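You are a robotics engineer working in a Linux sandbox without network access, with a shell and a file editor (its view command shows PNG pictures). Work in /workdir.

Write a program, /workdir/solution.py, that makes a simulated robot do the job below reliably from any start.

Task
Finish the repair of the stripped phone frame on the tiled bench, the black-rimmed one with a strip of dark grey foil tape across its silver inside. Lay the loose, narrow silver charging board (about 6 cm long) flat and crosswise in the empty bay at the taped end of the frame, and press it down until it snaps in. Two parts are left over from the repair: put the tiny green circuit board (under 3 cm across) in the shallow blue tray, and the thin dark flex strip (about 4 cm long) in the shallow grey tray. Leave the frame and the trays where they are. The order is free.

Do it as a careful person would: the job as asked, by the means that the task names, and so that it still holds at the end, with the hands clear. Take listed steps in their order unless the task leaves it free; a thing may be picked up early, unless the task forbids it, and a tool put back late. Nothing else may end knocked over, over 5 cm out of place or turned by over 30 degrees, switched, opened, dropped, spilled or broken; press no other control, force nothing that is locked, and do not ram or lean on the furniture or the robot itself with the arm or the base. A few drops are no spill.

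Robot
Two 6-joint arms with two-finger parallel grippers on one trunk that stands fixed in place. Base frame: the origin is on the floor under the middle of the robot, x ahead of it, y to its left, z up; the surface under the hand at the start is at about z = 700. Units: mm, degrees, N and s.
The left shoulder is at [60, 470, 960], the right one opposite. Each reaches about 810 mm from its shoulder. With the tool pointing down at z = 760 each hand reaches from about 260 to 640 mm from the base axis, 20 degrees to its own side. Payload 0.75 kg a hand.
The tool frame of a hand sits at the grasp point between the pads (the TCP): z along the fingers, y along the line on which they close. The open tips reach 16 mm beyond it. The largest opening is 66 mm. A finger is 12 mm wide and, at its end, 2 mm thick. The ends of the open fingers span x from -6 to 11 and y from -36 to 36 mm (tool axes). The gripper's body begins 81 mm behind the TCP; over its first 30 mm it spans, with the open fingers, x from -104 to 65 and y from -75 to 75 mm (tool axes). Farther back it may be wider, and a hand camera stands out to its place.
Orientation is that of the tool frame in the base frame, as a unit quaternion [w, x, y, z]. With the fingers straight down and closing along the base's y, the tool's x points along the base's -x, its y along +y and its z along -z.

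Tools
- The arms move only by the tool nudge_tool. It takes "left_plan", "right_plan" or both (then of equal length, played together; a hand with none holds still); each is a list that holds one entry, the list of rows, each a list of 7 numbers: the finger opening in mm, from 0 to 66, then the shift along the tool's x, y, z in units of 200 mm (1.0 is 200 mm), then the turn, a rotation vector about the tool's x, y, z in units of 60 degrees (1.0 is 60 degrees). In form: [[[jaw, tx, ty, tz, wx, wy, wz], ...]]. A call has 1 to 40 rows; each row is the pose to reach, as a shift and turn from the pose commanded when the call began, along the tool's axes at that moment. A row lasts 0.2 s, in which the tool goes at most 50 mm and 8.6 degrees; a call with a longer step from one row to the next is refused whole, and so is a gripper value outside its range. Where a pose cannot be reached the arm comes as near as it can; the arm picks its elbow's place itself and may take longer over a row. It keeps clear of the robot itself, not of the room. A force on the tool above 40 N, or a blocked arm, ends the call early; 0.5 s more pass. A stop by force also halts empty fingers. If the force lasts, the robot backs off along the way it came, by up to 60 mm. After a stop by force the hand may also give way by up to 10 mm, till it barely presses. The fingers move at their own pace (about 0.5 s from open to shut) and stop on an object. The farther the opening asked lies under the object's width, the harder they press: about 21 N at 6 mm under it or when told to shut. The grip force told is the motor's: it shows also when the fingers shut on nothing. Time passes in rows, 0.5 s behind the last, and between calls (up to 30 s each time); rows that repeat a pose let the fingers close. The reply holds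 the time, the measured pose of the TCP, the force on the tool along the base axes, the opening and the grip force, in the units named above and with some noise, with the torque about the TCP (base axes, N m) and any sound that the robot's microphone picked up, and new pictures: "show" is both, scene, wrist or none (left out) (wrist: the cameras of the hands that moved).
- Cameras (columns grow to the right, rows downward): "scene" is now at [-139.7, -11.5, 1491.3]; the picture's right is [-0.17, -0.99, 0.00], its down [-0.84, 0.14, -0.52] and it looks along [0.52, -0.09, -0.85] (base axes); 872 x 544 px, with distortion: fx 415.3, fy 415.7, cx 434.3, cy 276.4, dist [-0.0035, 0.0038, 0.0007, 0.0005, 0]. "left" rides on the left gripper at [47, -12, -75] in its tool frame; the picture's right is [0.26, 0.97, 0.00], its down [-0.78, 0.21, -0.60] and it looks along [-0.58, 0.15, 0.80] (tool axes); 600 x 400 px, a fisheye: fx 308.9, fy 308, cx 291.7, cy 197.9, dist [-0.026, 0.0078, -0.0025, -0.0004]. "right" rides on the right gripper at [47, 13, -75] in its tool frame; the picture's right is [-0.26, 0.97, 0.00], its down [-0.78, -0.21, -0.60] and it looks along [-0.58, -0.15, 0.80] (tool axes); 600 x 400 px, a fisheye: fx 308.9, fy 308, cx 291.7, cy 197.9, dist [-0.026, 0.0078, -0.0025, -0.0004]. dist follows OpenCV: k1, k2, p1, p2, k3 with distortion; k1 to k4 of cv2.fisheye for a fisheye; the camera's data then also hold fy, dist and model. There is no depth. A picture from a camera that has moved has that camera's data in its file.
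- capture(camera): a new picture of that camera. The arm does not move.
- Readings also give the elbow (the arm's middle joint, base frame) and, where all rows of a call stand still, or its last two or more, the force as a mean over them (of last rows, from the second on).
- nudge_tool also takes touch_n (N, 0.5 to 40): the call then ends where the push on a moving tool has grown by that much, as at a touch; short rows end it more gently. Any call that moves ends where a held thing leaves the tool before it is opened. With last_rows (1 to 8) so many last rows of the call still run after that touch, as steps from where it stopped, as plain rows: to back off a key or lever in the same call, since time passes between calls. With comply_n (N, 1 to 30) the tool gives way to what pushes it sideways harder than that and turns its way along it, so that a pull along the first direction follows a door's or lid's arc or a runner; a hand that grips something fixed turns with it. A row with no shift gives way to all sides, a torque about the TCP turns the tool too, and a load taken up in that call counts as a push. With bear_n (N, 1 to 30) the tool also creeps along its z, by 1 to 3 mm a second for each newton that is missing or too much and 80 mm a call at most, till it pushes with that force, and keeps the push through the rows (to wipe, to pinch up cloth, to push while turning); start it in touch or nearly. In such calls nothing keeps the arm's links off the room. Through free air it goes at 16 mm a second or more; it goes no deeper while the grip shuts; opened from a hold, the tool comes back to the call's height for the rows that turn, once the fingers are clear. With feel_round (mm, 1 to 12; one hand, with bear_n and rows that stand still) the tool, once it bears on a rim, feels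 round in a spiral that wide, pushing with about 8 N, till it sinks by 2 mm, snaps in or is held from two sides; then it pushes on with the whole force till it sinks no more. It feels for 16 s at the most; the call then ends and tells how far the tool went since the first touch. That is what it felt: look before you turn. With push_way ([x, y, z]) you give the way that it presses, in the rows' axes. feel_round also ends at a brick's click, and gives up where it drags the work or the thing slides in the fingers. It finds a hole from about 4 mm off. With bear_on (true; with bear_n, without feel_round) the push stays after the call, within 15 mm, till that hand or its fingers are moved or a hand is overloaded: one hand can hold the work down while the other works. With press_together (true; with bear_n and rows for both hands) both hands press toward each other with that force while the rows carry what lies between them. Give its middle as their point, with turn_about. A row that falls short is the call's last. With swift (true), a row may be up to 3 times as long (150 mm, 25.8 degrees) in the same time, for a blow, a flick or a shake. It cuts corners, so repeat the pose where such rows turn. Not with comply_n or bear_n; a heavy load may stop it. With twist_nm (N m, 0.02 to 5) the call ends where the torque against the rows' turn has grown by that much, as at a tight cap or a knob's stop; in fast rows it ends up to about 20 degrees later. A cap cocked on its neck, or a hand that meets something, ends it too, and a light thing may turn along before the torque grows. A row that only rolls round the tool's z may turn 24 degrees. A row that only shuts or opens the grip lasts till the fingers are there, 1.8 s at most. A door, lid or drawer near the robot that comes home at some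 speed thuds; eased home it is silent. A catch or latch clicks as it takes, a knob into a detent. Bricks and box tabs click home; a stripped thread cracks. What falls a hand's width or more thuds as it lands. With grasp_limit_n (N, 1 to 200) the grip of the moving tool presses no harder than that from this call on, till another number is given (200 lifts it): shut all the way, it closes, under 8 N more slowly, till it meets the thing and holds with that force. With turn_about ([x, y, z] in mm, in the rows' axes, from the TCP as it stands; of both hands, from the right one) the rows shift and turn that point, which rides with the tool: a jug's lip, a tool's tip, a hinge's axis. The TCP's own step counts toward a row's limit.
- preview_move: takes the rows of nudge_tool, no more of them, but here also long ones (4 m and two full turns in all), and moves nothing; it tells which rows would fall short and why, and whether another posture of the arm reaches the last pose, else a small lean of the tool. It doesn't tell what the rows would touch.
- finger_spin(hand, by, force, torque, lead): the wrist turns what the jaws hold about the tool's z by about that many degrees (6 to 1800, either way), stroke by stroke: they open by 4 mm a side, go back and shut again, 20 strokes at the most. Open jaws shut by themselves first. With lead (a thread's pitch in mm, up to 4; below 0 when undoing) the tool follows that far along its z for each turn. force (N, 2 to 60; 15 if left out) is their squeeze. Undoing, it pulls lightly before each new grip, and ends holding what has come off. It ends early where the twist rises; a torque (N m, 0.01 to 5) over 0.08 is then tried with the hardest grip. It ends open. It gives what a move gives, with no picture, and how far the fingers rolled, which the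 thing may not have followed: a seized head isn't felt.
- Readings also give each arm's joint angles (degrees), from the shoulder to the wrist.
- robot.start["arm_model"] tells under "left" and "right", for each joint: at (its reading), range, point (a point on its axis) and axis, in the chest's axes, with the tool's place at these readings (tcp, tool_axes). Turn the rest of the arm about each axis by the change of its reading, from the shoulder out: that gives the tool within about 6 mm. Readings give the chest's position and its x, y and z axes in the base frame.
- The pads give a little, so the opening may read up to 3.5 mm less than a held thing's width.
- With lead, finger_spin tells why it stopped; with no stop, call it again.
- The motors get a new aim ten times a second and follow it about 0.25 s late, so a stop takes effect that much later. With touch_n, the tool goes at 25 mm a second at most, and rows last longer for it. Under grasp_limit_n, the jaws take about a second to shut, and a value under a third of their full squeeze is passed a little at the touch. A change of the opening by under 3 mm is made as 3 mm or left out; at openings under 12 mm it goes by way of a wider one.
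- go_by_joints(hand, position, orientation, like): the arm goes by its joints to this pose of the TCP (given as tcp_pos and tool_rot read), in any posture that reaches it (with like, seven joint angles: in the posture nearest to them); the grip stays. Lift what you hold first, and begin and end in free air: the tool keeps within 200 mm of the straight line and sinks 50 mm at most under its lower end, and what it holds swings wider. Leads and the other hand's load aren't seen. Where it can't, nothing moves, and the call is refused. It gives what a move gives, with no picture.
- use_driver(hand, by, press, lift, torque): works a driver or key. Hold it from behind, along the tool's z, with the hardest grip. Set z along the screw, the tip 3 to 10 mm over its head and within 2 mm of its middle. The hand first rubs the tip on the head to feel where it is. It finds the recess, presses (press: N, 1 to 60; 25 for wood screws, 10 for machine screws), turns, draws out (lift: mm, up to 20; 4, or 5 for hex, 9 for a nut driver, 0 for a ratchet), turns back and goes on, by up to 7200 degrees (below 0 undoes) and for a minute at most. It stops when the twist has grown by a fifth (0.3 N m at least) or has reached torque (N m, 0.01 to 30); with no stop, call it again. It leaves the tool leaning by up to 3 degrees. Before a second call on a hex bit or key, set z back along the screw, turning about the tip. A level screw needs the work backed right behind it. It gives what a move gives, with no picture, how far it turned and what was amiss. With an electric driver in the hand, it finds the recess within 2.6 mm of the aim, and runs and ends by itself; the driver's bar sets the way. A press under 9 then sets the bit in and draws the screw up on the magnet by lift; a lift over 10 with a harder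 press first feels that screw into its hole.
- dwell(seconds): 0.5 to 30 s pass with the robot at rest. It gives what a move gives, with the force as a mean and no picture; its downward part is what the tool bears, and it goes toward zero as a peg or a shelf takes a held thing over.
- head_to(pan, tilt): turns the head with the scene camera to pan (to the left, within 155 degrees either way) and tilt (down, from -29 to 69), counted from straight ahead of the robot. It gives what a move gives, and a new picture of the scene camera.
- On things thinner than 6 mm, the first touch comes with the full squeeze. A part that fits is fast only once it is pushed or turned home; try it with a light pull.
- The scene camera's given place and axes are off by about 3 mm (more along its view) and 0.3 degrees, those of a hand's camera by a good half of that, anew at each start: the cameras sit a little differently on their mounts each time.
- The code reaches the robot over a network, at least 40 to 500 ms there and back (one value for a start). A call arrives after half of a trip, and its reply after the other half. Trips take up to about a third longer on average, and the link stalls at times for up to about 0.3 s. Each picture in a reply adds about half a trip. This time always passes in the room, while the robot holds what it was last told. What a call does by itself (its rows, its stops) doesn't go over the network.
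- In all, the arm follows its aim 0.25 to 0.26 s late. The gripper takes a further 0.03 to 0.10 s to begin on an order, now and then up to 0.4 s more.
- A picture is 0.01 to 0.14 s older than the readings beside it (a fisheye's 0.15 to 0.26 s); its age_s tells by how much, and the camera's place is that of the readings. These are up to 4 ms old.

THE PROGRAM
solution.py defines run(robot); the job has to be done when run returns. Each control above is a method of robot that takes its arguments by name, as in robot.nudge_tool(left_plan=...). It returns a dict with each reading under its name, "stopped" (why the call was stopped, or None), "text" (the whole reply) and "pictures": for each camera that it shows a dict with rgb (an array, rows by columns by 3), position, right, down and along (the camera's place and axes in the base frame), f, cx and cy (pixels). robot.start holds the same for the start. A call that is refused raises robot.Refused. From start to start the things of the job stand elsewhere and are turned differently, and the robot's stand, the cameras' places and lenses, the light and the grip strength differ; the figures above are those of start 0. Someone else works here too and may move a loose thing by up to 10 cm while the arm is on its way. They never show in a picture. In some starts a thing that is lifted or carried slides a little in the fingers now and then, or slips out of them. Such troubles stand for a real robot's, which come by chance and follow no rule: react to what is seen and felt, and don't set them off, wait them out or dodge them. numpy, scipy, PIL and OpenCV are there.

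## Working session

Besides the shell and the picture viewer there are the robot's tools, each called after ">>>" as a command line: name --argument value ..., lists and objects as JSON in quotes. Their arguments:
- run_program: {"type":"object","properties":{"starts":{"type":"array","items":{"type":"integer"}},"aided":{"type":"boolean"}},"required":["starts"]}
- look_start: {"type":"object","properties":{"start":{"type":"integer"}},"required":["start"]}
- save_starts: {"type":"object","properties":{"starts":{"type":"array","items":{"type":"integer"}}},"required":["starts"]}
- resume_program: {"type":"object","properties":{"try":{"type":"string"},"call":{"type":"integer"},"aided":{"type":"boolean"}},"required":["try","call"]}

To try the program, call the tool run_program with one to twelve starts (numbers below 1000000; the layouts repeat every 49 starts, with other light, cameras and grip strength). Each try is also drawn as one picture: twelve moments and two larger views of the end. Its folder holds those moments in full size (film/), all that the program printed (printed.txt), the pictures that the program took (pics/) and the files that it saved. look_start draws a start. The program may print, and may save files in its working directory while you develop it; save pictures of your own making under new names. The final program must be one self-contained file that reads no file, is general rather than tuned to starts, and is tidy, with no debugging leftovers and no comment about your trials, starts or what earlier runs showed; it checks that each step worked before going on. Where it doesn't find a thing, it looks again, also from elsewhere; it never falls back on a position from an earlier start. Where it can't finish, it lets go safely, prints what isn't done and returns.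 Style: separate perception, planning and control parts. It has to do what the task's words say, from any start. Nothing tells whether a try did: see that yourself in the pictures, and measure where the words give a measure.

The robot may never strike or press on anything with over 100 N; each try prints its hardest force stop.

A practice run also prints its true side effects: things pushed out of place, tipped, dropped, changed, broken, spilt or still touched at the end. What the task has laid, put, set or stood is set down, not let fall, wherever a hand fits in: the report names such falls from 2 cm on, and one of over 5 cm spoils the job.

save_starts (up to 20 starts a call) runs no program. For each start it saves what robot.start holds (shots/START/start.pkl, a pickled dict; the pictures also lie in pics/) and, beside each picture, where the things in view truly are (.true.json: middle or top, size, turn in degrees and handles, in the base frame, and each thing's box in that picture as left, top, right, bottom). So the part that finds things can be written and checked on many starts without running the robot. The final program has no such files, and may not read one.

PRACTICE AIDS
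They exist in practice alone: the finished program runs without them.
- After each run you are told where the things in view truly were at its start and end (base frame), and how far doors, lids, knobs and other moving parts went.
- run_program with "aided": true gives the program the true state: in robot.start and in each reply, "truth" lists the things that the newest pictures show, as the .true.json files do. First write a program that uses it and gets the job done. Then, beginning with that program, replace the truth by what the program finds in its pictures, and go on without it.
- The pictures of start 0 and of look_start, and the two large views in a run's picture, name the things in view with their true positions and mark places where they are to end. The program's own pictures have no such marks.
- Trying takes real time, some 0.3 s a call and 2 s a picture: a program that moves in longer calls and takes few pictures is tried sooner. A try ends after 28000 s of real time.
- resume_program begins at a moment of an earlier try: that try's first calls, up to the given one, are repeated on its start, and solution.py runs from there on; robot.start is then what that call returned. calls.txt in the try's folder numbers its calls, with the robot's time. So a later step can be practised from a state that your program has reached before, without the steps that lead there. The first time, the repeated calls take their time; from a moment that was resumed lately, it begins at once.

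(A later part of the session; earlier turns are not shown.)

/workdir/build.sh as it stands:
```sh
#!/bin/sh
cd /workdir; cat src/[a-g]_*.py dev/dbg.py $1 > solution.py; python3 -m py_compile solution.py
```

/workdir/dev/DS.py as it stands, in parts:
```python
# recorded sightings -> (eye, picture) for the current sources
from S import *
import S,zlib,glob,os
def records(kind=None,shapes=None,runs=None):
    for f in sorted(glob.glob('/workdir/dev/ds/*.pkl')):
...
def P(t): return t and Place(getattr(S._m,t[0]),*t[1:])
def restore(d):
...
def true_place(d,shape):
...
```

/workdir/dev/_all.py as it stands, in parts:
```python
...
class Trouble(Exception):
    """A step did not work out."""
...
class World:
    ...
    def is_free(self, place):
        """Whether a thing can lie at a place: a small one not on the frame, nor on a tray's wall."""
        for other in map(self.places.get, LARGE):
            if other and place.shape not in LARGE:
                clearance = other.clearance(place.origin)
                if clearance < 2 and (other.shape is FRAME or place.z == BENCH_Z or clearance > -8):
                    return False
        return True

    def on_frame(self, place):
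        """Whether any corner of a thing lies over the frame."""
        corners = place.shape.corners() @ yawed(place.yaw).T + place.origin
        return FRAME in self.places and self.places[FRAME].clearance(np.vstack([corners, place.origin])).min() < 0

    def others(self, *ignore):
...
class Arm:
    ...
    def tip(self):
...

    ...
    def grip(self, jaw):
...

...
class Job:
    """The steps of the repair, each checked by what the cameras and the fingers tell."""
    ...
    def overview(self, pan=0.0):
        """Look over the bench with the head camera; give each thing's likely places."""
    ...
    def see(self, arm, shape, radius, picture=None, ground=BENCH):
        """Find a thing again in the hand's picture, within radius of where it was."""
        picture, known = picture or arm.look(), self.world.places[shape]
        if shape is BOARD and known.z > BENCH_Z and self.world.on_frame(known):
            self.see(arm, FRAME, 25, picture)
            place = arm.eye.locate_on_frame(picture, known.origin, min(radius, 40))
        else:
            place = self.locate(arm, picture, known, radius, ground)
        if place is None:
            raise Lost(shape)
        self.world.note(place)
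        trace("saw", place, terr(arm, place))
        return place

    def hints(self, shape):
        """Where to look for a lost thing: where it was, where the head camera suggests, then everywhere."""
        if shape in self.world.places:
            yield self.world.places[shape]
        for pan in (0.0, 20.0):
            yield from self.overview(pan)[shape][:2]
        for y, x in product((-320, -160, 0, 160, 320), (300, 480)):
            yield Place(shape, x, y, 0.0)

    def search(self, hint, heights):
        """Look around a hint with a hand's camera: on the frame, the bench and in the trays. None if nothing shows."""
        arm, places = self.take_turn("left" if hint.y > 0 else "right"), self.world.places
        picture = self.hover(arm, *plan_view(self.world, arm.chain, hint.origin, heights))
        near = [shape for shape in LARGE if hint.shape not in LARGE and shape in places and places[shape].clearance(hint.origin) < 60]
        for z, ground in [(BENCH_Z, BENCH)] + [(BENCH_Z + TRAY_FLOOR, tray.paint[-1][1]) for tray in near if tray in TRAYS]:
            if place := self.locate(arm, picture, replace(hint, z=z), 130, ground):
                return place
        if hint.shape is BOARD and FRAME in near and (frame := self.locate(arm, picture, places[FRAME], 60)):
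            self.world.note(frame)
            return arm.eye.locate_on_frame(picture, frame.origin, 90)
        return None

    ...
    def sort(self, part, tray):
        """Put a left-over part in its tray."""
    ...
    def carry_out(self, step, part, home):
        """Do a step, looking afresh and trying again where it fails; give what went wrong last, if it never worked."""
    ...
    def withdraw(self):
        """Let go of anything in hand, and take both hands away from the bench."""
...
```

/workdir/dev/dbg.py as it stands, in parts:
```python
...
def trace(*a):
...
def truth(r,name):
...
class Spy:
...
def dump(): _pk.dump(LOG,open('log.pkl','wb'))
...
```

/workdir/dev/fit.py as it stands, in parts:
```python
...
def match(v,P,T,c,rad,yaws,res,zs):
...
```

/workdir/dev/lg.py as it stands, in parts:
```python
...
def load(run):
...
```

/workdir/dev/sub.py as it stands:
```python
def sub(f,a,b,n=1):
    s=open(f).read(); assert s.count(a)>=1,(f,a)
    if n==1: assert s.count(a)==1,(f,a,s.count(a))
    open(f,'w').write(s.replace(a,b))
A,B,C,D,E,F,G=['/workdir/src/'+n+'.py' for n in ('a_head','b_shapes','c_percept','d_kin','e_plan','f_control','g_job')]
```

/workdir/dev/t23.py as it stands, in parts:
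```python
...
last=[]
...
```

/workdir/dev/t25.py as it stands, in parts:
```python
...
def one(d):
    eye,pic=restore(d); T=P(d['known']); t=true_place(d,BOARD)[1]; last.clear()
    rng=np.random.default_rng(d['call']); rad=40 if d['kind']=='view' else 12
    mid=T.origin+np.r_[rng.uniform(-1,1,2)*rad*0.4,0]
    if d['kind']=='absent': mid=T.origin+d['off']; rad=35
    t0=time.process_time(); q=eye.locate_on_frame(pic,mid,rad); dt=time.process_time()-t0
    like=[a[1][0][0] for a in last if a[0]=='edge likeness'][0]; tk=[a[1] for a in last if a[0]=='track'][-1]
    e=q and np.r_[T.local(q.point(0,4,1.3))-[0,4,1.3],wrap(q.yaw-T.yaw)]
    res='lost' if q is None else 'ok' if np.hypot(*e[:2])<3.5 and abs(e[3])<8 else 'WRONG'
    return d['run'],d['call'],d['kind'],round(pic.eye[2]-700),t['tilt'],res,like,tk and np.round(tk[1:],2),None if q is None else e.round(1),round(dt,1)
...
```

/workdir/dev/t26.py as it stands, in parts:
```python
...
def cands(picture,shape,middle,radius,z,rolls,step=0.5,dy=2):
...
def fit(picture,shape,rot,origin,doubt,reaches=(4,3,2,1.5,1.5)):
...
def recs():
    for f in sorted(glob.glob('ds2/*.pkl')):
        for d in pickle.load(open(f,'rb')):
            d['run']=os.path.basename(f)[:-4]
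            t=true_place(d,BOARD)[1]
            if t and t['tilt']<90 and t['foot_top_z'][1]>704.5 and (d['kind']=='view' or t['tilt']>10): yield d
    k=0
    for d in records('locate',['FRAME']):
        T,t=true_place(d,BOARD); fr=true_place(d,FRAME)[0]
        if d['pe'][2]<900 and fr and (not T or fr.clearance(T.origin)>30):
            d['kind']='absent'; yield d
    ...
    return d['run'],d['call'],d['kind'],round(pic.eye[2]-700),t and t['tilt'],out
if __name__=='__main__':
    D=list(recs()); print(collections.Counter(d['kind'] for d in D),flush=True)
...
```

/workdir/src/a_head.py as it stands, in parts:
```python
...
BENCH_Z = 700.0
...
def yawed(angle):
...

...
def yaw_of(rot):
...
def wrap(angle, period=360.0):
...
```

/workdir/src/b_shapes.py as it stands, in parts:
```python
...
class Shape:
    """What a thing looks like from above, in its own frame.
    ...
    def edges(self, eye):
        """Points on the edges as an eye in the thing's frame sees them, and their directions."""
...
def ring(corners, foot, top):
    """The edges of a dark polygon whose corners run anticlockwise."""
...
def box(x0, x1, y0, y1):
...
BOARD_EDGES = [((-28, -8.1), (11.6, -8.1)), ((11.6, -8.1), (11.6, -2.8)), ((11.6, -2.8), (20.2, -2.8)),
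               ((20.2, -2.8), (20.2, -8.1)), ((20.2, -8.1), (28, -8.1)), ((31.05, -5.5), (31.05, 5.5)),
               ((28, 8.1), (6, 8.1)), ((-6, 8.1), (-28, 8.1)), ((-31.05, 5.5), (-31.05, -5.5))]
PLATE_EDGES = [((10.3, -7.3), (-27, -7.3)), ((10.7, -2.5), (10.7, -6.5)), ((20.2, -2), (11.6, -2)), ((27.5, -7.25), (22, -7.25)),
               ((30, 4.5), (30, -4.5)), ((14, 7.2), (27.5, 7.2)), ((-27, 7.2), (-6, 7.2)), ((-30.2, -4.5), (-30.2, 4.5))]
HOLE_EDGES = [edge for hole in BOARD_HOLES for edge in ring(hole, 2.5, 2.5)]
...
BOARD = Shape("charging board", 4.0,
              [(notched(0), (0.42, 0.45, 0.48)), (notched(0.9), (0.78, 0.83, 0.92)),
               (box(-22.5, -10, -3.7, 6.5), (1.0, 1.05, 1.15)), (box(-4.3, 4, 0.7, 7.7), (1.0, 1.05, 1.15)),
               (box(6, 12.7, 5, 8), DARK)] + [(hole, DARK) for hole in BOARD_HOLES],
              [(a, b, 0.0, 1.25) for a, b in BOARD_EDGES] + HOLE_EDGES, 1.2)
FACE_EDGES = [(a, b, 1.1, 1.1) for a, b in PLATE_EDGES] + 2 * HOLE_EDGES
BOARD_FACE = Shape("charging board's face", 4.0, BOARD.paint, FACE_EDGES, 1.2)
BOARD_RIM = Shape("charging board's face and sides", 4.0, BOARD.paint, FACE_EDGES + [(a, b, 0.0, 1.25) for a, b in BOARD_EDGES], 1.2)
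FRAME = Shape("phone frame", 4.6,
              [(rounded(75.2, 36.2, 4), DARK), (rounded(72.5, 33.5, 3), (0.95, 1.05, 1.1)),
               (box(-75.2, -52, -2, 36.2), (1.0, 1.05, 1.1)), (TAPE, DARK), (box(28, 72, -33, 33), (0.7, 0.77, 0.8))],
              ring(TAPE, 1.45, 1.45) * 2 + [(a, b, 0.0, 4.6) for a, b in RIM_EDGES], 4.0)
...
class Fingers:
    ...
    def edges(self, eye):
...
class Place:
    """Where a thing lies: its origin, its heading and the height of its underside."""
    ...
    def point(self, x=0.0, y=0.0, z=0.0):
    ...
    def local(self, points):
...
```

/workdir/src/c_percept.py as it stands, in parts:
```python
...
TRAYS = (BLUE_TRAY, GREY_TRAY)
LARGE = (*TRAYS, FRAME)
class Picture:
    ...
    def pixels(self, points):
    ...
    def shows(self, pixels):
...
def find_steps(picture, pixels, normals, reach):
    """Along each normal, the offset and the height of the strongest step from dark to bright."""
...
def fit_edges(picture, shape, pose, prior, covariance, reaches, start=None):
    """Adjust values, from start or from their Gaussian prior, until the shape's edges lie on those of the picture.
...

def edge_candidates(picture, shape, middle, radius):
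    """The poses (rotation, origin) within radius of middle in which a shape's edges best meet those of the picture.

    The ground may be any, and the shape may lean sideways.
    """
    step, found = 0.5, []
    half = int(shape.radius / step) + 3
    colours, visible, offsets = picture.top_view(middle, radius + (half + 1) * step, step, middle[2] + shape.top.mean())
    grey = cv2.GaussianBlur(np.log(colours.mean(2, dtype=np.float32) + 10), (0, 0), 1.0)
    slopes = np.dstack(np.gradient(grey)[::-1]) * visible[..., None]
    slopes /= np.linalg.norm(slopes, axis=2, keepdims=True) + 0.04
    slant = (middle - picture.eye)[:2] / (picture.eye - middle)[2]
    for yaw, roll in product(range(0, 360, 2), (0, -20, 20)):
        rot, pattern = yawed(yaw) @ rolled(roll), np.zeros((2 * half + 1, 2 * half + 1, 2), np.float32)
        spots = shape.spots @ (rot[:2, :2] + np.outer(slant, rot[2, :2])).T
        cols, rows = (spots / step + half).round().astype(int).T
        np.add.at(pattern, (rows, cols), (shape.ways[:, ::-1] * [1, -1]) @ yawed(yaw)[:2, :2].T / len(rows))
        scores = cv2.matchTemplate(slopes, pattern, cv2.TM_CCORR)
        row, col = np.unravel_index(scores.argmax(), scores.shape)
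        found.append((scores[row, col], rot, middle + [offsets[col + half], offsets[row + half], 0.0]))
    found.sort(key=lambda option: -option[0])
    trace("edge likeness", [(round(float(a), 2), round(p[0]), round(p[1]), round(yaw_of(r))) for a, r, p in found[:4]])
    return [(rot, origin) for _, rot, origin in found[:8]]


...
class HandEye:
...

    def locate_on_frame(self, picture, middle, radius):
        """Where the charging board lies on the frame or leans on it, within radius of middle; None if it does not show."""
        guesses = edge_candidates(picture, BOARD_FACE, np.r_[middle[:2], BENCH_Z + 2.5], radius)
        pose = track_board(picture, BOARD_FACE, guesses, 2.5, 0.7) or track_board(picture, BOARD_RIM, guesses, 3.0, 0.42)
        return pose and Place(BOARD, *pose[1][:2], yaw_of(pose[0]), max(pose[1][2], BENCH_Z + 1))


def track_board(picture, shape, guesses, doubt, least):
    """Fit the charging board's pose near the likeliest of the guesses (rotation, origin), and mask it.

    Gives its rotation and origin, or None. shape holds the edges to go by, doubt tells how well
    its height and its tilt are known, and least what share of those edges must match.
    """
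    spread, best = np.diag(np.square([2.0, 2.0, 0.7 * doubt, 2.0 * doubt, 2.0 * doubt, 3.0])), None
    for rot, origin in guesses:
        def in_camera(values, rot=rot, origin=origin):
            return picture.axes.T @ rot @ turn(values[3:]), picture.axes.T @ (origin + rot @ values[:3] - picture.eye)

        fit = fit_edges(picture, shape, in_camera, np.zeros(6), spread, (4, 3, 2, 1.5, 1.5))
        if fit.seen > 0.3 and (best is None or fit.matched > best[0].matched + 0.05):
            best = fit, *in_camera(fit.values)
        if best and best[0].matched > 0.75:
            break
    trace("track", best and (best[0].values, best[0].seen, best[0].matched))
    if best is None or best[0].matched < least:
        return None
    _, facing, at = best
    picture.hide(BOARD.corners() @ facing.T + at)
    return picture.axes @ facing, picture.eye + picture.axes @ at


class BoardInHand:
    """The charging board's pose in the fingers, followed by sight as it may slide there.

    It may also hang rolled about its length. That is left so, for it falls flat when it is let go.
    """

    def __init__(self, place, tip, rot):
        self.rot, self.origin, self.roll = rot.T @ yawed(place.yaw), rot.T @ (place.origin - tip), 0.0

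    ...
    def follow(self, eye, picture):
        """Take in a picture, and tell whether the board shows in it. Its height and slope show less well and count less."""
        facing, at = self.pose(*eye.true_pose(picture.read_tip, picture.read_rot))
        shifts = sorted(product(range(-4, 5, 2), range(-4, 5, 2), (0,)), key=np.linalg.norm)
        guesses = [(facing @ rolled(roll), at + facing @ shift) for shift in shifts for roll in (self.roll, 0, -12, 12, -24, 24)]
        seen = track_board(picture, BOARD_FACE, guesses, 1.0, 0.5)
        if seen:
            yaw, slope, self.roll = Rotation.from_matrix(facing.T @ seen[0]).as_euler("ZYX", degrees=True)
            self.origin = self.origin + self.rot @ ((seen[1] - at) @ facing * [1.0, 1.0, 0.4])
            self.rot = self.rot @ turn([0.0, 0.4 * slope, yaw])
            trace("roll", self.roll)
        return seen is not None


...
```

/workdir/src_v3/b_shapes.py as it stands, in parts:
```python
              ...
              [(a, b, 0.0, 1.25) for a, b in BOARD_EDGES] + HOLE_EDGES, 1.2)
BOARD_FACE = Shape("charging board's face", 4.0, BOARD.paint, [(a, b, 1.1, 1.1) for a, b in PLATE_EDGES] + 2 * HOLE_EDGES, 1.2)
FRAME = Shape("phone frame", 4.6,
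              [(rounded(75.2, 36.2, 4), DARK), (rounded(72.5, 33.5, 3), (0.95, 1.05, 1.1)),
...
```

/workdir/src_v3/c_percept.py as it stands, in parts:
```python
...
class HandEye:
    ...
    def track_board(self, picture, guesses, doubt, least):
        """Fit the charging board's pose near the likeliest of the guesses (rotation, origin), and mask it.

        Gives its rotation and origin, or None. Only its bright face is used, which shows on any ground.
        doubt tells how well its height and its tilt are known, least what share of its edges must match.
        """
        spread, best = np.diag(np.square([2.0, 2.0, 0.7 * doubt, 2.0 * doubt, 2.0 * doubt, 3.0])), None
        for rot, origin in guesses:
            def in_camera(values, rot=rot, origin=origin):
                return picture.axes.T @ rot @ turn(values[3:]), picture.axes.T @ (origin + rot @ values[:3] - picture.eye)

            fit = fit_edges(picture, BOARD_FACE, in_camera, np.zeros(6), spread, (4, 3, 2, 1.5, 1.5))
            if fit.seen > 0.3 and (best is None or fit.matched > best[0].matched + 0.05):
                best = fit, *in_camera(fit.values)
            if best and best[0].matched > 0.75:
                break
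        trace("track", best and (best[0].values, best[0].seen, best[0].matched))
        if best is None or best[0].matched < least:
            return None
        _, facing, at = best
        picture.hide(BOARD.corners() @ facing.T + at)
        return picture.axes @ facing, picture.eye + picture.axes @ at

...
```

```bash
cd /workdir/dev; cat > t27.py <<'E'
# features of true and false board candidates on the frame
from DS import *
import time,multiprocessing as mp,collections
from t26 import cands,fit
cv2.setNumThreads(1)
GR=dict(longF=[(a,b,1.1,1.1) for a,b in PLATE_EDGES if abs(a[0]-b[0])>12],shortF=[(a,b,1.1,1.1) for a,b in PLATE_EDGES if abs(a[0]-b[0])<=12],holes=HOLE_EDGES,
        longO=[(a,b,0,1.25) for a,b in BOARD_EDGES if abs(a[0]-b[0])>12],shortO=[(a,b,0,1.25) for a,b in BOARD_EDGES if abs(a[0]-b[0])<=12],
        label=ring(box(-22.5,-10,-3.7,6.5)[::-1],2.5,2.5),socket=ring(box(-4.3,4,0.7,7.7)[::-1],4,4))
GR={k:Shape(k,4,BOARD.paint,v,1.2) for k,v in GR.items()}
def share(pic,shape,rot,origin):
    pts,ways=shape.edges(rot.T@(pic.eye-origin)); P_=pic.pixels(pts@rot.T+origin); al=pic.pixels((pts+0.1*ways)@rot.T+origin)-P_
    n=al[:,::-1]*[-1,1]/np.linalg.norm(al,axis=1,keepdims=True); off,h=find_steps(pic,P_,n,1.5); seen=pic.shows(P_)
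    return (seen&(h>2.5)&(np.abs(off)<0.8)).sum()/max(seen.sum(),1)
def recs():
    for f in sorted(glob.glob('ds2/*.pkl')):
        for d in pickle.load(open(f,'rb')):
            d['run']=os.path.basename(f)[:-4]
            T,t=true_place(d,BOARD)
            if t and t['tilt']<90 and t['foot_top_z'][1]>704.5 and (d['kind']=='view' or d['call']%3==0): yield d
            if t and d['kind']=='view':
                fr=true_place(d,FRAME)[0]; rng=np.random.default_rng(d['call'])
                opts=[fr.point(x,y) for x in (-70,-35,0,35,70) for y in (-35,0,35)]
                opts=[p for p in opts if np.abs(p-T.origin).max()>50]; opts.sort(key=lambda p:np.linalg.norm(p-T.origin)+rng.uniform(0,50))
                yield dict(d,kind='absent',off=opts[0]-T.origin)
def one(d):
    eye,pic=restore(d); T=P(d['known']); t=true_place(d,BOARD)[1]
    rng=np.random.default_rng(d['call']); rad=12 if d['kind']=='near' else 35
    mid=T.origin+np.r_[rng.uniform(-1,1,2)*rad*0.4,0]
    if d['kind']=='absent': mid=T.origin+d['off']
    C=cands(pic,BOARD_FACE,mid,rad,BENCH_Z+2.5,(0,-20,20)); out=[]
    for like,rot,origin,roll in C[:8]:
        row=[like,roll]
        for shape in (BOARD_FACE,BOARD_RIM):
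            f,r2,o2=fit(pic,shape,rot,origin,2.5)
            e=np.r_[T.local(o2+r2@[0,4,1.3])-[0,4,1.3],wrap(yaw_of(r2)-T.yaw)]
            row+=[f.seen,f.matched,np.degrees(np.arccos(r2[2,2])),*e]+[share(pic,g,r2,o2) for g in GR.values()]
        out.append(row)
    return d['run'],d['call'],d['kind'],round(pic.eye[2]-700),t and t['tilt'],np.array(out)
if __name__=='__main__':
    D=list(recs()); print(collections.Counter(d['kind'] for d in D),flush=True)
    with mp.Pool(2) as p: R=p.map(one,D,1)
    pickle.dump(R,open('/tmp/t27.pkl','wb'))
E
time timeout 579 python3 t27.py
```

```text
Counter({'absent': 128, 'view': 120, 'near': 46})
real	6m13.329s
user	12m18.116s
sys	0m1.915s
```

```bash
cd /workdir/dev; cat > t28.py <<'E'
import pickle,numpy as np
np.set_printoptions(precision=2,suppress=True,linewidth=200)
R=pickle.load(open('/tmp/t27.pkl','rb'))
names='seen matched tilt ex ey ez eyaw longF shortF holes longO shortO label socket'.split()
def col(A,k,n): return A[...,2+14*k+names.index(n)]
for k,kn in enumerate(('FACE','RIM')):
    good=lambda A:(np.hypot(col(A,k,'ex'),col(A,k,'ey'))<5.5)&(np.abs(col(A,k,'eyaw'))<8)
    far=lambda A:(np.hypot(col(A,k,'ex'),col(A,k,'ey'))>10)|(np.abs(col(A,k,'eyaw'))>15)
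    Pm=np.array([r[5][np.where(good(r[5]),col(r[5],k,'matched'),-1).argmax()] for r in R if r[2]!='absent' and good(r[5]).any()])
    N=np.array([a for r in R for a in r[5] if far(a) and col(a,k,'seen')>0.6])
    print(kn,len(Pm),len(N),'seen',np.percentile(col(Pm,k,'seen'),[0,2,10]))
    print(' like',np.percentile(Pm[:,0],[2,10,50]),np.percentile(N[:,0],[50,90,99,100]))
    for n in ['matched']+names[7:]: print(' ',n,np.percentile(col(Pm,k,n),[2,10,50]),np.percentile(col(N,k,n),[50,90,99,100]))
    feats=lambda A:np.column_stack([A[:,0]]+[col(A,k,n) for n in names[7:]]+[np.ones(len(A))])
    X=np.vstack([feats(Pm),feats(N)]); y=np.r_[np.ones(len(Pm)),np.zeros(len(N))]; w=np.zeros(X.shape[1]); sw=np.where(y,3,1)
    for _ in range(50):
        p=1/(1+np.exp(-X@w)); w+=np.linalg.solve((X.T*(sw*p*(1-p)))@X+0.05*np.eye(len(w)),X.T@(sw*(y-p))-0.05*w)
    s=X@w; print(' w',w,'pos',np.percentile(s[y==1],[0,2,5,10,50]),'neg',np.percentile(s[y==0],[90,99,100]))
E
python3 t28.py
```

```text
FACE 166 1194 seen [0.56 0.72 0.81]
 like [0.37 0.4  0.48] [0.34 0.4  0.45 0.5 ]
  matched [0.54 0.6  0.73] [0.38 0.46 0.55 0.65]
  longF [0.38 0.53 0.7 ] [0.48 0.6  0.76 0.87]
  shortF [0.36 0.52 0.74] [0.39 0.61 0.71 0.89]
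  holes [0.46 0.56 0.78] [0.22 0.5  0.72 0.89]
  longO [0.03 0.12 0.37] [0.03 0.2  0.49 0.68]
  shortO [0.07 0.17 0.45] [0.1  0.25 0.43 0.6 ]
  label [0.   0.14 0.39] [0.08 0.25 0.42 0.82]
  socket [0.   0.08 0.38] [0.04 0.23 0.38 0.5 ]
 w [ 10.19   8.4    6.11  10.71  -0.5    4.24   3.73   3.75 -20.6 ] pos [-1.52  0.74  1.19  2.36  8.12] neg [-4.01 -0.85  1.95]
RIM 166 1199 seen [0.59 0.7  0.76]
 like [0.35 0.38 0.48] [0.34 0.4  0.45 0.5 ]
  matched [0.38 0.46 0.62] [0.24 0.35 0.48 0.55]
  longF [0.35 0.43 0.67] [0.43 0.57 0.72 0.87]
  shortF [0.32 0.45 0.74] [0.35 0.57 0.71 0.84]
  holes [0.39 0.61 0.83] [0.22 0.44 0.67 0.83]
  longO [0.09 0.19 0.51] [0.07 0.45 0.62 0.72]
  shortO [0.18 0.28 0.55] [0.2  0.39 0.6  0.77]
  label [0.01 0.12 0.42] [0.08 0.28 0.42 0.83]
  socket [0.   0.08 0.38] [0.04 0.23 0.39 0.57]
 w [  9.96   6.11   4.87  10.07   1.61   4.94   3.2    0.35 -18.23] pos [-2.43  0.79  1.52  3.03  7.45] neg [-3.72 -0.78  1.23]
```

```bash
cd /workdir/dev; cat >> t28.py <<'E'
print()
k=0
good=lambda A:(np.hypot(col(A,k,'ex'),col(A,k,'ey'))<5.5)&(np.abs(col(A,k,'eyaw'))<8)
rules={'m':lambda A:col(A,0,'matched'),'m+l':lambda A:col(A,0,'matched')+A[:,0],'m+.5l':lambda A:col(A,0,'matched')+.5*A[:,0],
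 'h3':lambda A:.42*col(A,0,'longF')+.21*col(A,0,'shortF')+.37*col(A,0,'holes'),'h4':lambda A:.35*col(A,0,'longF')+.22*col(A,0,'shortF')+.43*col(A,0,'holes'),
 'h3+.4l':lambda A:.42*col(A,0,'longF')+.21*col(A,0,'shortF')+.37*col(A,0,'holes')+.4*A[:,0]}
for n,f in rules.items():
    sc=lambda A:np.where(col(A,0,'seen')>0.55,f(A),0)
    pos=np.array([(sc(r[5]).max(),good(r[5])[sc(r[5]).argmax()]) for r in R if r[2]!='absent'])
    neg=np.array([np.where(good(r[5]),0,sc(r[5])).max() for r in R if r[2]=='absent'])
    print(n,'wrong',(pos[:,1]==0).sum(),'pos',np.sort(pos[pos[:,1]==1,0])[:12],'neg',np.sort(neg)[::-1][:10])
sc=lambda A:np.where(col(A,0,'seen')>0.55,col(A,0,'matched'),0)
for r in R:
    if r[2]=='absent':
        a=r[5][sc(r[5]).argmax()]
        if sc(r[5]).max()>0.54 and not good(a): print(r[:5],a[:9],a[9:12])
E
python3 t28.py | tail -22
```

```text
  holes [0.39 0.61 0.83] [0.22 0.44 0.67 0.83]
  longO [0.09 0.19 0.51] [0.07 0.45 0.62 0.72]
  shortO [0.18 0.28 0.55] [0.2  0.39 0.6  0.77]
  label [0.01 0.12 0.42] [0.08 0.28 0.42 0.83]
  socket [0.   0.08 0.38] [0.04 0.23 0.39 0.57]
 w [  9.96   6.11   4.87  10.07   1.61   4.94   3.2    0.35 -18.23] pos [-2.43  0.79  1.52  3.03  7.45] neg [-3.72 -0.78  1.23]

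m wrong 3 pos [0.53 0.54 0.55 0.56 0.56 0.56 0.57 0.57 0.57 0.57 0.57 0.59] neg [0.65 0.63 0.59 0.58 0.56 0.55 0.55 0.54 0.54 0.54]
m+l wrong 2 pos [0.96 0.96 0.96 0.98 0.99 1.   1.   1.   1.   1.01 1.01 1.02] neg [1.06 1.01 0.94 0.94 0.93 0.93 0.91 0.89 0.89 0.89]
m+.5l wrong 2 pos [0.74 0.74 0.76 0.77 0.77 0.78 0.78 0.78 0.79 0.79 0.8  0.8 ] neg [0.84 0.83 0.75 0.74 0.72 0.72 0.72 0.72 0.72 0.72]
h3 wrong 2 pos [0.55 0.57 0.59 0.6  0.6  0.6  0.6  0.6  0.61 0.61 0.61 0.61] neg [0.68 0.66 0.63 0.61 0.6  0.57 0.56 0.56 0.56 0.56]
h4 wrong 1 pos [0.56 0.56 0.57 0.57 0.58 0.59 0.59 0.6  0.6  0.61 0.62 0.62] neg [0.69 0.68 0.62 0.61 0.6  0.58 0.57 0.57 0.56 0.56]
h3+.4l wrong 2 pos [0.73 0.74 0.76 0.76 0.77 0.77 0.77 0.77 0.77 0.78 0.78 0.79] neg [0.83 0.8  0.8  0.76 0.73 0.71 0.7  0.7  0.69 0.69]
('44_12', 226, 'absent', 180, 8) [  0.27 -20.     0.57   0.59  15.58  53.87 -91.85   0.06  43.98] [0.88 0.   0.  ]
('44_17', 59, 'absent', 137, 15) [  0.34   0.     0.72   0.54   1.06 -25.22 -48.36  -1.75 167.39] [0.65 0.52 0.17]
('44_25', 33, 'absent', 135, 17) [  0.43  20.     1.     0.63  13.54 -81.77 -17.95  -0.73  70.86] [0.68 0.65 0.56]
('44_25', 35, 'absent', 179, 17) [  0.36  20.     1.     0.65  18.75 -82.32 -19.75  -0.36  75.61] [0.67 0.65 0.72]
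('44_28', 59, 'absent', 122, 4) [  0.35 -20.     0.69   0.58  13.87  93.6   -4.51  -0.38 101.12] [0.73 0.6  0.  ]
('44_28', 63, 'absent', 180, 4) [  0.32  20.     1.     0.54  18.65  55.68 -31.78   1.44   7.82] [0.6  0.65 0.28]
('44_3', 24, 'absent', 115, 4) [  0.34   0.     0.59   0.55   9.94  24.77 -27.99   0.11 -93.46] [0.55 0.57 0.83]
('44_3', 30, 'absent', 138, 4) [  0.32   0.     0.75   0.56   7.45  24.23 -29.59  -0.26 -94.  ] [0.61 0.61 0.58]
('44_9', 63, 'absent', 137, 0) [  0.32  20.     0.8    0.55  18.87 -71.55  42.27  -1.86 155.35] [0.76 0.43 0.33]
```

```bash
cd /workdir/dev; python3 - <<'E'
from sub import *
sub(B,'''FACE_EDGES = [(a, b, 1.1, 1.1) for a, b in PLATE_EDGES] + 2 * HOLE_EDGES
BOARD_FACE = Shape("charging board's face", 4.0, BOARD.paint, FACE_EDGES, 1.2)
BOARD_RIM = Shape("charging board's face and sides", 4.0, BOARD.paint, FACE_EDGES + [(a, b, 0.0, 1.25) for a, b in BOARD_EDGES], 1.2)
''','''BOARD_FACE = Shape("charging board's face", 4.0, BOARD.paint, [(a, b, 1.1, 1.1) for a, b in PLATE_EDGES] + 2 * HOLE_EDGES, 1.2)
''')
sub(C,"def edge_candidates(picture, shape, middle, radius):","def edge_candidates(picture, shape, middle, radius, least):")
sub(C,"return [(rot, origin) for _, rot, origin in found[:8]]","return [(rot, origin) for likeness, rot, origin in found[:8] if likeness > least]")
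sub(C,'''    def locate_on_frame(self, picture, middle, radius):
        """Where the charging board lies on the frame or leans on it, within radius of middle; None if it does not show."""
        guesses = edge_candidates(picture, BOARD_FACE, np.r_[middle[:2], BENCH_Z + 2.5], radius)
        pose = track_board(picture, BOARD_FACE, guesses, 2.5, 0.7) or track_board(picture, BOARD_RIM, guesses, 3.0, 0.42)
        return pose and Place(BOARD, *pose[1][:2], yaw_of(pose[0]), max(pose[1][2], BENCH_Z + 1))


def track_board(picture, shape, guesses, doubt, least):''','''
def track_board(picture, guesses, doubt, least):''')
sub(C,'''    Gives its rotation and origin, or None. shape holds the edges to go by, doubt tells how well
    its height and its tilt are known, and least what share of those edges must match.
''','''    Gives its rotation and origin, or None. Only its bright face is used, which shows on any ground.
    doubt tells how well its height and its tilt are known, least what share of its edges must match.
''')
sub(C,"fit = fit_edges(picture, shape, in_camera, np.zeros(6), spread, (4, 3, 2, 1.5, 1.5))","fit = fit_edges(picture, BOARD_FACE, in_camera, np.zeros(6), spread, (4, 3, 2, 1.5, 1.5))")
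sub(C,"track_board(picture, BOARD_FACE, guesses, 1.0, 0.5)","track_board(picture, guesses, 1.0, 0.5)")
sub(C,'''class BoardInHand:''','''def locate_on_frame(picture, middle, radius):
    """Where the charging board lies on the frame or leans on it, within radius of middle; None if it does not show."""
    guesses = edge_candidates(picture, BOARD_FACE, np.r_[middle[:2], BENCH_Z + 2.5], radius, 0.3 if radius < 30 else 0.36)
    pose = track_board(picture, guesses, 2.5, 0.55)
    return pose and Place(BOARD, *pose[1][:2], yaw_of(pose[0]), max(pose[1][2], BENCH_Z + 1))


class BoardInHand:''')
sub(G,"place = arm.eye.locate_on_frame(picture, known.origin, min(radius, 40))","place = locate_on_frame(picture, known.origin, min(radius, 40))")
sub(G,"return arm.eye.locate_on_frame(picture, frame.origin, 90)","return locate_on_frame(picture, hint.origin, 50)")
sub(G,'''            yield self.world.places[shape]
        for pan''','''            yield self.world.places[shape]
        if shape is BOARD and FRAME in self.world.places and shape in self.world.places:
            yield from (Place(shape, *self.world.places[FRAME].point(x)[:2], 0.0) for x in (-60, 0, 60))
        for pan''')
E
sed -i 's/eye.locate_on_frame(/locate_on_frame(/' t23.py t25.py; (time timeout 570 python3 t25.py v) 2>&1 | grep -v "^$\|user\|sys" & timeout 570 python3 t23.py > /tmp/t23.new; wait; wc -l /tmp/t23.new; cut -c1-150 /tmp/t23.new | head -70
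```

```text
view 0 130 Counter({'ok': 29, 'WRONG': 1})
view 130 160 Counter({'ok': 54, 'WRONG': 3, 'lost': 3})
view 160 400 Counter({'ok': 29, 'WRONG': 1})
near 0 400 Counter({'ok': 43, 'WRONG': 3})
absent 0 400 Counter({'lost': 43, 'WRONG': 14})
err mean [ 0.13 -0.24 -0.42  0.06] sd [0.76 0.74 1.11 1.26] time 2.6771300448430493
44_12 51 near 86 11 WRONG 0.47 [1.   0.61] [-0.2  3.9 -4.   4.4]
44_12 87 near 85 5 WRONG 0.41 [0.82 0.78] [-0.5  3.7  2.1 -0.1]
44_12 108 absent 103 16 WRONG 0.42 [1.   0.55] [  8.2 110.2  -0.4 172.8]
44_12 114 absent 139 16 WRONG 0.56 [1.   0.56] [ 13.4 127.6  -0.2  -7. ]
44_12 224 absent 136 8 WRONG 0.41 [1.   0.59] [  59.8 -115.1    0.7 -136.6]
44_17 124 absent 138 174 WRONG 0.41 [1.   0.55] [-127.2   -2.3    2.2  102. ]
44_25 93 view 181 10 WRONG 0.48 [1.   0.74] [ 0.1 -3.7  0.6 -1.3]
44_25 118 absent 127 0 WRONG 0.48 [1.   0.58] [-109.8  -49.4   -3.2  103.1]
44_25 120 view 133 0 WRONG 0.51 [1.   0.65] [-0.6  3.5 -0.3  1.8]
44_25 120 absent 133 0 WRONG 0.42 [1.   0.55] [-60.2 -44.8  -2.  -81. ]
44_25 224 absent 137 6 WRONG 0.45 [1.   0.56] [ 93.1 -58.9  -1.2 145. ]
44_28 32 absent 135 22 WRONG 0.49 [1.   0.57] [  25.5 -122.2    0.9 -155.1]
44_28 34 absent 181 22 WRONG 0.43 [1.   0.64] [  25.1 -122.7    1.3 -154.7]
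44_28 36 absent 140 22 WRONG 0.39 [0.74 0.56] [ 35.7 -95.4   0.  116.7]
44_28 87 view 133 0 lost 0.44 [1.  0.5] None
44_28 192 absent 135 8 WRONG 0.5 [1.   0.58] [ -25.2 -127.9    2.4 -178.7]
44_28 194 absent 181 8 WRONG 0.38 [1.   0.56] [ -25.  -127.7    3.1  178.8]
44_3 26 absent 132 4 WRONG 0.46 [1.   0.55] [ 90.7 -28.4   0.5 -91.7]
44_3 177 view 137 12 lost 0.42 [1.   0.54] None
44_9 35 view 135 9 WRONG 0.58 [1.   0.59] [ 5.9 -1.  -2.6 -3. ]
44_9 91 view 136 7 lost 0.54 [1.   0.54] None
44_9 107 view 117 5 WRONG 0.56 [1.   0.61] [ 1.1 -4.1  0.2  0.7]
44_9 117 near 112 5 WRONG 0.54 [1.   0.65] [ 1.1 -4.1  0.1  0.7]
44_9 136 view 139 4 WRONG 0.47 [1.   0.57] [-2.9 -9.1 -0.9 -9.1]
44_9 164 absent 137 9 WRONG 0.44 [1.   0.55] [-39.3  91.1  -1.5  -3.9]
absent matched [0.52 0.58 0.64]
real	7m38.289s
89 /tmp/t23.new
37_10 76 h124 like 0.65 seen 1.00 m 0.78 (array([0.2, 0.1, 0.8]), 1) T [-0.3  0. ] 1 [702.0, 706.0] 0
37_10 78 h123 like 0.66 seen 1.00 m 0.76 (array([0. , 0.2, 0.5]), 0) T [-0.3  0. ] 1 [702.0, 706.0] 0
37_10 90 h126 like 0.67 seen 1.00 m 0.72 (array([0.4, 0.2, 1.2]), 1) T [-0.3  0. ] 0 [702.0, 706.0] 0
37_10 107 h124 like 0.66 seen 1.00 m 0.71 (array([0.1, 0.1, 0.2]), 1) T [ 0.7 -0.1] 0 [702.0, 706.0] 0
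37_11 91 h123 like 0.67 seen 1.00 m 0.76 (array([0.1, 0.1, 1.7]), 2) T [ 0.3 -0.1] 2 [702.0, 709.0] 3
37_11 93 h122 like 0.37 seen 0.61 m 0.63 (array([-0.1, -0.9,  0.5]), 2) T [ 0.3 -0.1] 2 [702.0, 709.0] 3
37_11 109 h121 like 0.52 seen 0.74 m 0.72 (array([0.4, 0.3, 1.9]), 2) T [ 0.3 -0.1] 2 [702.0, 709.0] 3
37_13 82 h123 like 0.71 seen 1.00 m 0.83 (array([0.2, 0. , 0.5]), 1) T [ 1.  -0.3] 1 [702.0, 706.0] 0
37_13 84 h122 like 0.41 seen 0.81 m 0.51 None T [ 1.  -0.3] 1 [702.0, 706.0] 0
37_13 97 h122 like 0.5 seen 0.76 m 0.81 (array([ 0.2, -0. ,  0.1]), 1) T [-0.4  0.1] 1 [702.0, 706.0] 0
37_5 81 h122 like 0.72 seen 1.00 m 0.83 (array([0.3, 0.3, 0.5]), -1) T [-0.3  0.1] 0 [702.0, 706.0] 0
37_5 83 h123 like 0.39 seen 0.54 m 0.74 (array([ 0.1, -0. ,  1.5]), 0) T [-0.3  0.1] 0 [702.0, 706.0] 0
37_5 103 h120 like 0.38 seen 0.54 m 0.72 (array([0.3, 0.2, 1.3]), 0) T [-0.3  0.1] 0 [702.0, 706.0] 0
37_7 66 h110 like 0.78 seen 1.00 m 0.80 (array([0.4, 0.2, 1.5]), -1) T [-0.5 -0.9] -1 [702.0, 709.0] 3
37_7 68 h116 like 0.53 seen 0.66 m 0.83 (array([0.1, 0.3, 1.7]), -2) T [-0.5 -0.9] -1 [702.0, 709.0] 3
37_7 82 h114 like 0.54 seen 0.76 m 0.72 (array([0.2, 0.4, 0.8]), -1) T [ 1.4 -0.4] -1 [702.0, 706.0] 0
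37_8 69 h124 like 0.57 seen 1.00 m 0.79 (array([0.3, 0.2, 0.5]), 0) T [0.7 0.3] 0 [702.0, 706.0] 0
37_8 71 h122 like 0.59 seen 1.00 m 0.80 (array([0.1, 0.2, 0.6]), 1) T [0.7 0.3] 0 [702.0, 706.0] 0
37_8 90 h127 like 0.63 seen 1.00 m 0.79 (array([0.3, 0.1, 0.6]), 0) T [0.7 0.3] 0 [702.0, 706.0] 0
38_15 65 h96 like 0.65 seen 1.00 m 0.71 (array([ 0.2, -0. ,  0.3]), 0) T [-0.2  0.1] 0 [702.0, 706.0] 0
38_15 67 h107 like 0.62 seen 1.00 m 0.78 (array([ 0.1, -0. ,  0.2]), -1) T [-0.2  0.1] 0 [702.0, 706.0] 0
38_15 80 h110 like 0.56 seen 0.83 m 0.75 (array([ 0.3, -0. ,  0.3]), 0) T [-0.3 -0.8] 0 [702.0, 706.0] 0
38_15 97 h109 like 0.57 seen 0.81 m 0.72 (array([-0. , -0.3,  0.7]), 0) T [-0.2  0.1] 0 [702.0, 706.0] 0
38_16 82 h121 like 0.79 seen 1.00 m 0.77 (array([0.4, 0.1, 2.5]), 1) T [ 0.6 -0.2] 1 [702.0, 709.0] 3
38_16 84 h120 like 0.5 seen 0.72 m 0.72 (array([-0. , -0.1,  2.7]), 1) T [ 0.6 -0.2] 1 [702.0, 709.0] 3
38_16 109 h119 like 0.51 seen 0.63 m 0.82 (array([0.5, 0.5, 1.1]), 1) T [0.7 0.8] 0 [702.0, 709.0] 3
38_17 68 h142 like 0.39 seen 1.00 m 0.45 None T [ 27.9 -54. ] 47 [701.0, 712.0] 7
38_17 70 h119 like 0.41 seen 1.00 m 0.43 None T [ 27.9 -54. ] 47 [701.0, 712.0] 7
38_17 72 h105 like 0.27 None None T [ 27.9 -54. ] 47 [701.0, 712.0] 7
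38_17 76 h103 like 0.28 None None T [ 27.9 -54. ] 47 [701.0, 712.0] 7
38_17 106 h115 like 0.7 seen 1.00 m 0.78 (array([ 0.2, -0. ,  0.3]), 0) T [-0.3 -0.1] 0 [702.0, 706.0] 0
38_17 108 h117 like 0.45 seen 0.65 m 0.83 (array([0.1, 0.2, 0.1]), 0) T [-0.3 -0.1] 0 [702.0, 706.0] 0
38_17 121 h116 like 0.47 seen 0.74 m 0.78 (array([ 0.4,  0.2, -0.5]), 1) T [-0.3 -0.1] 1 [702.0, 706.0] 0
38_18 63 h92 like 0.64 seen 1.00 m 0.76 (array([ 0.2, -0. , -0. ]), -1) T [0.  0.1] -1 [702.0, 706.0] 0
38_18 66 h99 like 0.61 seen 1.00 m 0.80 (array([ 0.3,  0.2, -0.4]), -1) T [0.  0.1] -1 [702.0, 706.0] 0
38_18 88 h92 like 0.7 seen 1.00 m 0.79 (array([ 0.4,  0.1, -0. ]), 0) T [0.  0.1] -1 [702.0, 706.0] 0
38_18 97 h105 like 0.59 seen 1.00 m 0.83 (array([ 0.1, -0. ,  0.1]), -1) T [0.  0.1] -1 [702.0, 706.0] 0
38_18 115 h90 like 0.67 seen 1.00 m 0.79 (array([ 0.3,  0.2, -0.2]), 0) T [0.  0.1] -1 [702.0, 706.0] 0
38_18 124 h105 like 0.6 seen 1.00 m 0.87 (array([ 0.2, -0.1,  0.1]), -1) T [0.  0.1] -1 [702.0, 706.0] 0
38_18 142 h93 like 0.67 seen 1.00 m 0.76 (array([ 0.3,  0.1, -0. ]), 0) T [0.  0.1] -1 [702.0, 706.0] 0
38_18 151 h104 like 0.56 seen 1.00 m 0.77 (array([ 0.1, -0.2,  0.3]), -1) T [0.  0.1] -1 [702.0, 706.0] 0
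38_18 167 h92 like 0.66 seen 1.00 m 0.77 (array([ 0.2,  0.2, -0.2]), 0) T [-1.  -0.1] 0 [702.0, 706.0] 0
38_18 177 h109 like 0.59 seen 1.00 m 0.81 (array([ 0.2,  0. , -0. ]), -1) T [-1.  -0.1] 0 [702.0, 706.0] 0
38_18 197 h93 like 0.65 seen 1.00 m 0.82 (array([ 0.3,  0.3, -0.3]), 0) T [0.  0.1] 0 [702.0, 706.0] 0
38_2 55 h97 like 0.7 seen 1.00 m 0.73 (array([ 0.4, -0.2,  0.6]), 0) T [-0.4  0.8] -2 [702.0, 706.0] 0
38_2 57 h105 like 0.6 seen 1.00 m 0.65 (array([-0.1, -0.3,  1.2]), -1) T [-0.4  0.8] -2 [702.0, 706.0] 0
38_2 71 h106 like 0.65 seen 0.96 m 0.75 (array([ 0.3, -0.1,  0.2]), -1) T [-0.1 -0.1] -2 [702.0, 706.0] 0
38_49 58 h122 like 0.76 seen 1.00 m 0.79 (array([-0.1, -0. ,  2.9]), 0) T [ 0.  -0.5] 0 [703.0, 710.0] 5
38_49 61 h126 like 0.43 seen 0.53 m 0.81 (array([-0.5, -0.1,  3.6]), 0) T [ 0.  -0.5] 0 [703.0, 710.0] 5
38_49 76 h117 like 0.47 seen 0.69 m 0.77 (array([0.3, 0.3, 1.1]), -1) T [0.  0.5] -1 [702.0, 706.0] 0
38_9 45 h99 like 0.66 seen 1.00 m 0.75 (array([ 0.2, -0.1,  0.4]), -1) T [ 0.2 -0.6] -1 [702.0, 706.0] 0
38_9 47 h107 like 0.68 seen 0.91 m 0.67 (array([-0.1, -0.4,  1.2]), -1) T [ 0.2 -0.6] -1 [702.0, 706.0] 0
38_9 60 h110 like 0.58 seen 0.98 m 0.71 (array([ 0.3, -0.3,  0.8]), -2) T [ 0.2 -0.6] -1 [702.0, 706.0] 0
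38_9 74 h108 like 0.69 seen 0.96 m 0.71 (array([ 0.1, -0.1,  0.7]), -1) T [ 1.1 -0.1] -2 [702.0, 706.0] 0
38_9 198 h113 like 0.58 seen 1.00 m 0.65 (array([0.2, 0.1, 0. ]), -1) T [-0.5  0.8] -1 [702.0, 706.0] 0
38_9 211 h113 like 0.48 seen 0.76 m 0.67 (array([ 0. , -0.1, -0.1]), -1) T [ 0.2 -0.6] -2 [702.0, 706.0] 0
38_9 226 h112 like 0.58 seen 1.00 m 0.65 (array([0.2, 0.1, 0.3]), -1) T [-0.  -0.1] -1 [702.0, 706.0] 0
38_9 268 h111 like 0.58 seen 1.00 m 0.69 (array([-0.4,  0.3,  1.2]), -1) T [0.8 0.5] -1 [702.0, 706.0] 0
38_9 280 h112 like 0.51 seen 0.80 m 0.73 (array([0.3, 0.1, 0.4]), -2) T [-0.  -0.1] -2 [702.0, 706.0] 0
38_9 294 h112 like 0.56 seen 1.00 m 0.69 (array([ 0.2,  0.1, -0. ]), -1) T [ 0.3 -0.4] -1 [702.0, 706.0] 0
38_9 344 h112 like 0.56 seen 1.00 m 0.69 (array([-0. ,  0.1,  0.6]), -1) T [-1.1 -0.1] -1 [702.0, 706.0] 0
38_9 358 h113 like 0.46 seen 0.75 m 0.66 (array([ 0.3, -0.2, -0.5]), -2) T [0.8 0.5] -1 [702.0, 706.0] 0
38_9 370 h112 like 0.58 seen 1.00 m 0.68 (array([-0.3,  0.2,  1. ]), -1) T [-0.  -0.1] -1 [702.0, 706.0] 0
38_9 383 h113 like 0.47 seen 0.78 m 0.69 (array([ 0.3, -0.1, -0.5]), -2) T [-0.  -0.1] -1 [702.0, 706.0] 0
41_0 55 h120 like 0.78 seen 1.00 m 0.74 (array([0.3, 0.1, 2.1]), -1) T [-0.1  0.5] -1 [702.0, 709.0] 3
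41_0 58 h126 like 0.44 seen 0.57 m 0.83 (array([0.2, 0.1, 3.1]), -1) T [-0.1  0.5] -1 [702.0, 709.0] 3
41_0 77 h113 like 0.52 seen 0.75 m 0.76 (array([0.6, 0.2, 0.7]), -2) T [-0.1  0.5] -2 [702.0, 706.0] 0
41_1 52 h115 like 0.79 seen 1.00 m 0.71 (array([ 0.4, -0.7,  1.3]), 0) T [ 0.1 -0.8] 0 [702.0, 708.0] 9
41_1 54 h120 like 0.57 seen 0.76 m 0.64 (array([ 0.3, -0.9,  2. ]), 0) T [ 0.1 -0.8] 0 [702.0, 708.0] 9
41_1 69 h116 like 0.55 seen 0.78 m 0.66 (array([0.2, 0.4, 0.4]), 0) T [-0.4  0.1] 1 [702.0, 706.0] 0
```

```bash
cd /workdir/dev; python3 - <<'E'
from sub import *
sub(E,'''        """Whether a thing can lie at a place: a small one not on the frame, nor on a tray's wall."""
        for other in map(self.places.get, LARGE):
            if other and place.shape not in LARGE:
                clearance = other.clearance(place.origin)
                if clearance < 2 and (other.shape is FRAME or place.z == BENCH_Z or clearance > -8):
                    return False
        return True

    def on_frame(self, place):
        """Whether any corner of a thing lies over the frame."""
        corners = place.shape.corners() @ yawed(place.yaw).T + place.origin
        return FRAME in self.places and self.places[FRAME].clearance(np.vstack([corners, place.origin])).min() < 0
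''','''        """Whether a thing can lie level at a place: a small one not on the frame, nor on a tray's wall."""
        if place.shape in LARGE:
            return True
        gaps = [self.places[tray].clearance(place.origin) for tray in TRAYS if tray in self.places]
        return self.frame_gap(place) > -4 and all(gap > 2 or gap < -8 and place.z > BENCH_Z for gap in gaps)

    def frame_gap(self, place):
        """How far a small thing lies from the frame; negative where it overlaps it."""
        corners = place.shape.corners() @ yawed(place.yaw).T + place.origin
        points = np.linspace(corners, np.roll(corners, 2, 0), 6)
        return self.places[FRAME].clearance(points).min() if FRAME in self.places else np.inf
''')
sub(G,"known.z > BENCH_Z and self.world.on_frame(known):","known.z > BENCH_Z and self.world.frame_gap(known) < 6:")
E
grep -n "on_frame\|is_free" ../src/*.py; cat > e26.py <<'E'
def run(robot):
    robot=Spy(robot)
    try:
        job=Job(robot); job.overview()
        rng=np.random.default_rng(int(job.world.places[FRAME].x)+SEED)
        travel=job.travel; left=[2]
        def travel2(arm,tip,rot):
            if job.carried and left[0] and job.world.places[FRAME].clearance(tip)<0:
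                left[0]-=1
                fr=job.world.places[FRAME]
                x=rng.uniform(-85,-10); y=rng.choice([-1,1])*rng.uniform(24,46)
                if rng.random()<0.35: x,y=rng.uniform(-88,-66),rng.uniform(-40,40)
                rot=yawed(rng.uniform(-1,0)*wrap(yaw_of(rot)-yaw_of(arm.rot)))@rot
                travel(arm,np.r_[fr.point(x,y)[:2],tip[2]],rot)
                arm.grip(16.0); t=truth(arm.reply,'charging board'); trace('DROPPED',t and (t['centre'],t['foot_top_z'],t['tilt']))
                raise Trouble('dropped')
            travel(arm,tip,rot)
        job.travel=travel2
        print(job.carry_out(job.fit_board,BOARD,FRAME))
        job.withdraw()
    finally: dump()
SEED=1
E
cd ..; ./build.sh dev/e26.py
```

```text
../src/c_percept.py:413:def locate_on_frame(picture, middle, radius):
../src/e_plan.py:117:    def is_free(self, place):
../src/g_job.py:78:            return self.world.is_free(place) and not (known is self.world.places.get(FRAME) and turned)
../src/g_job.py:90:            place = locate_on_frame(picture, known.origin, min(radius, 40))
../src/g_job.py:120:            return locate_on_frame(picture, hint.origin, 50)
```

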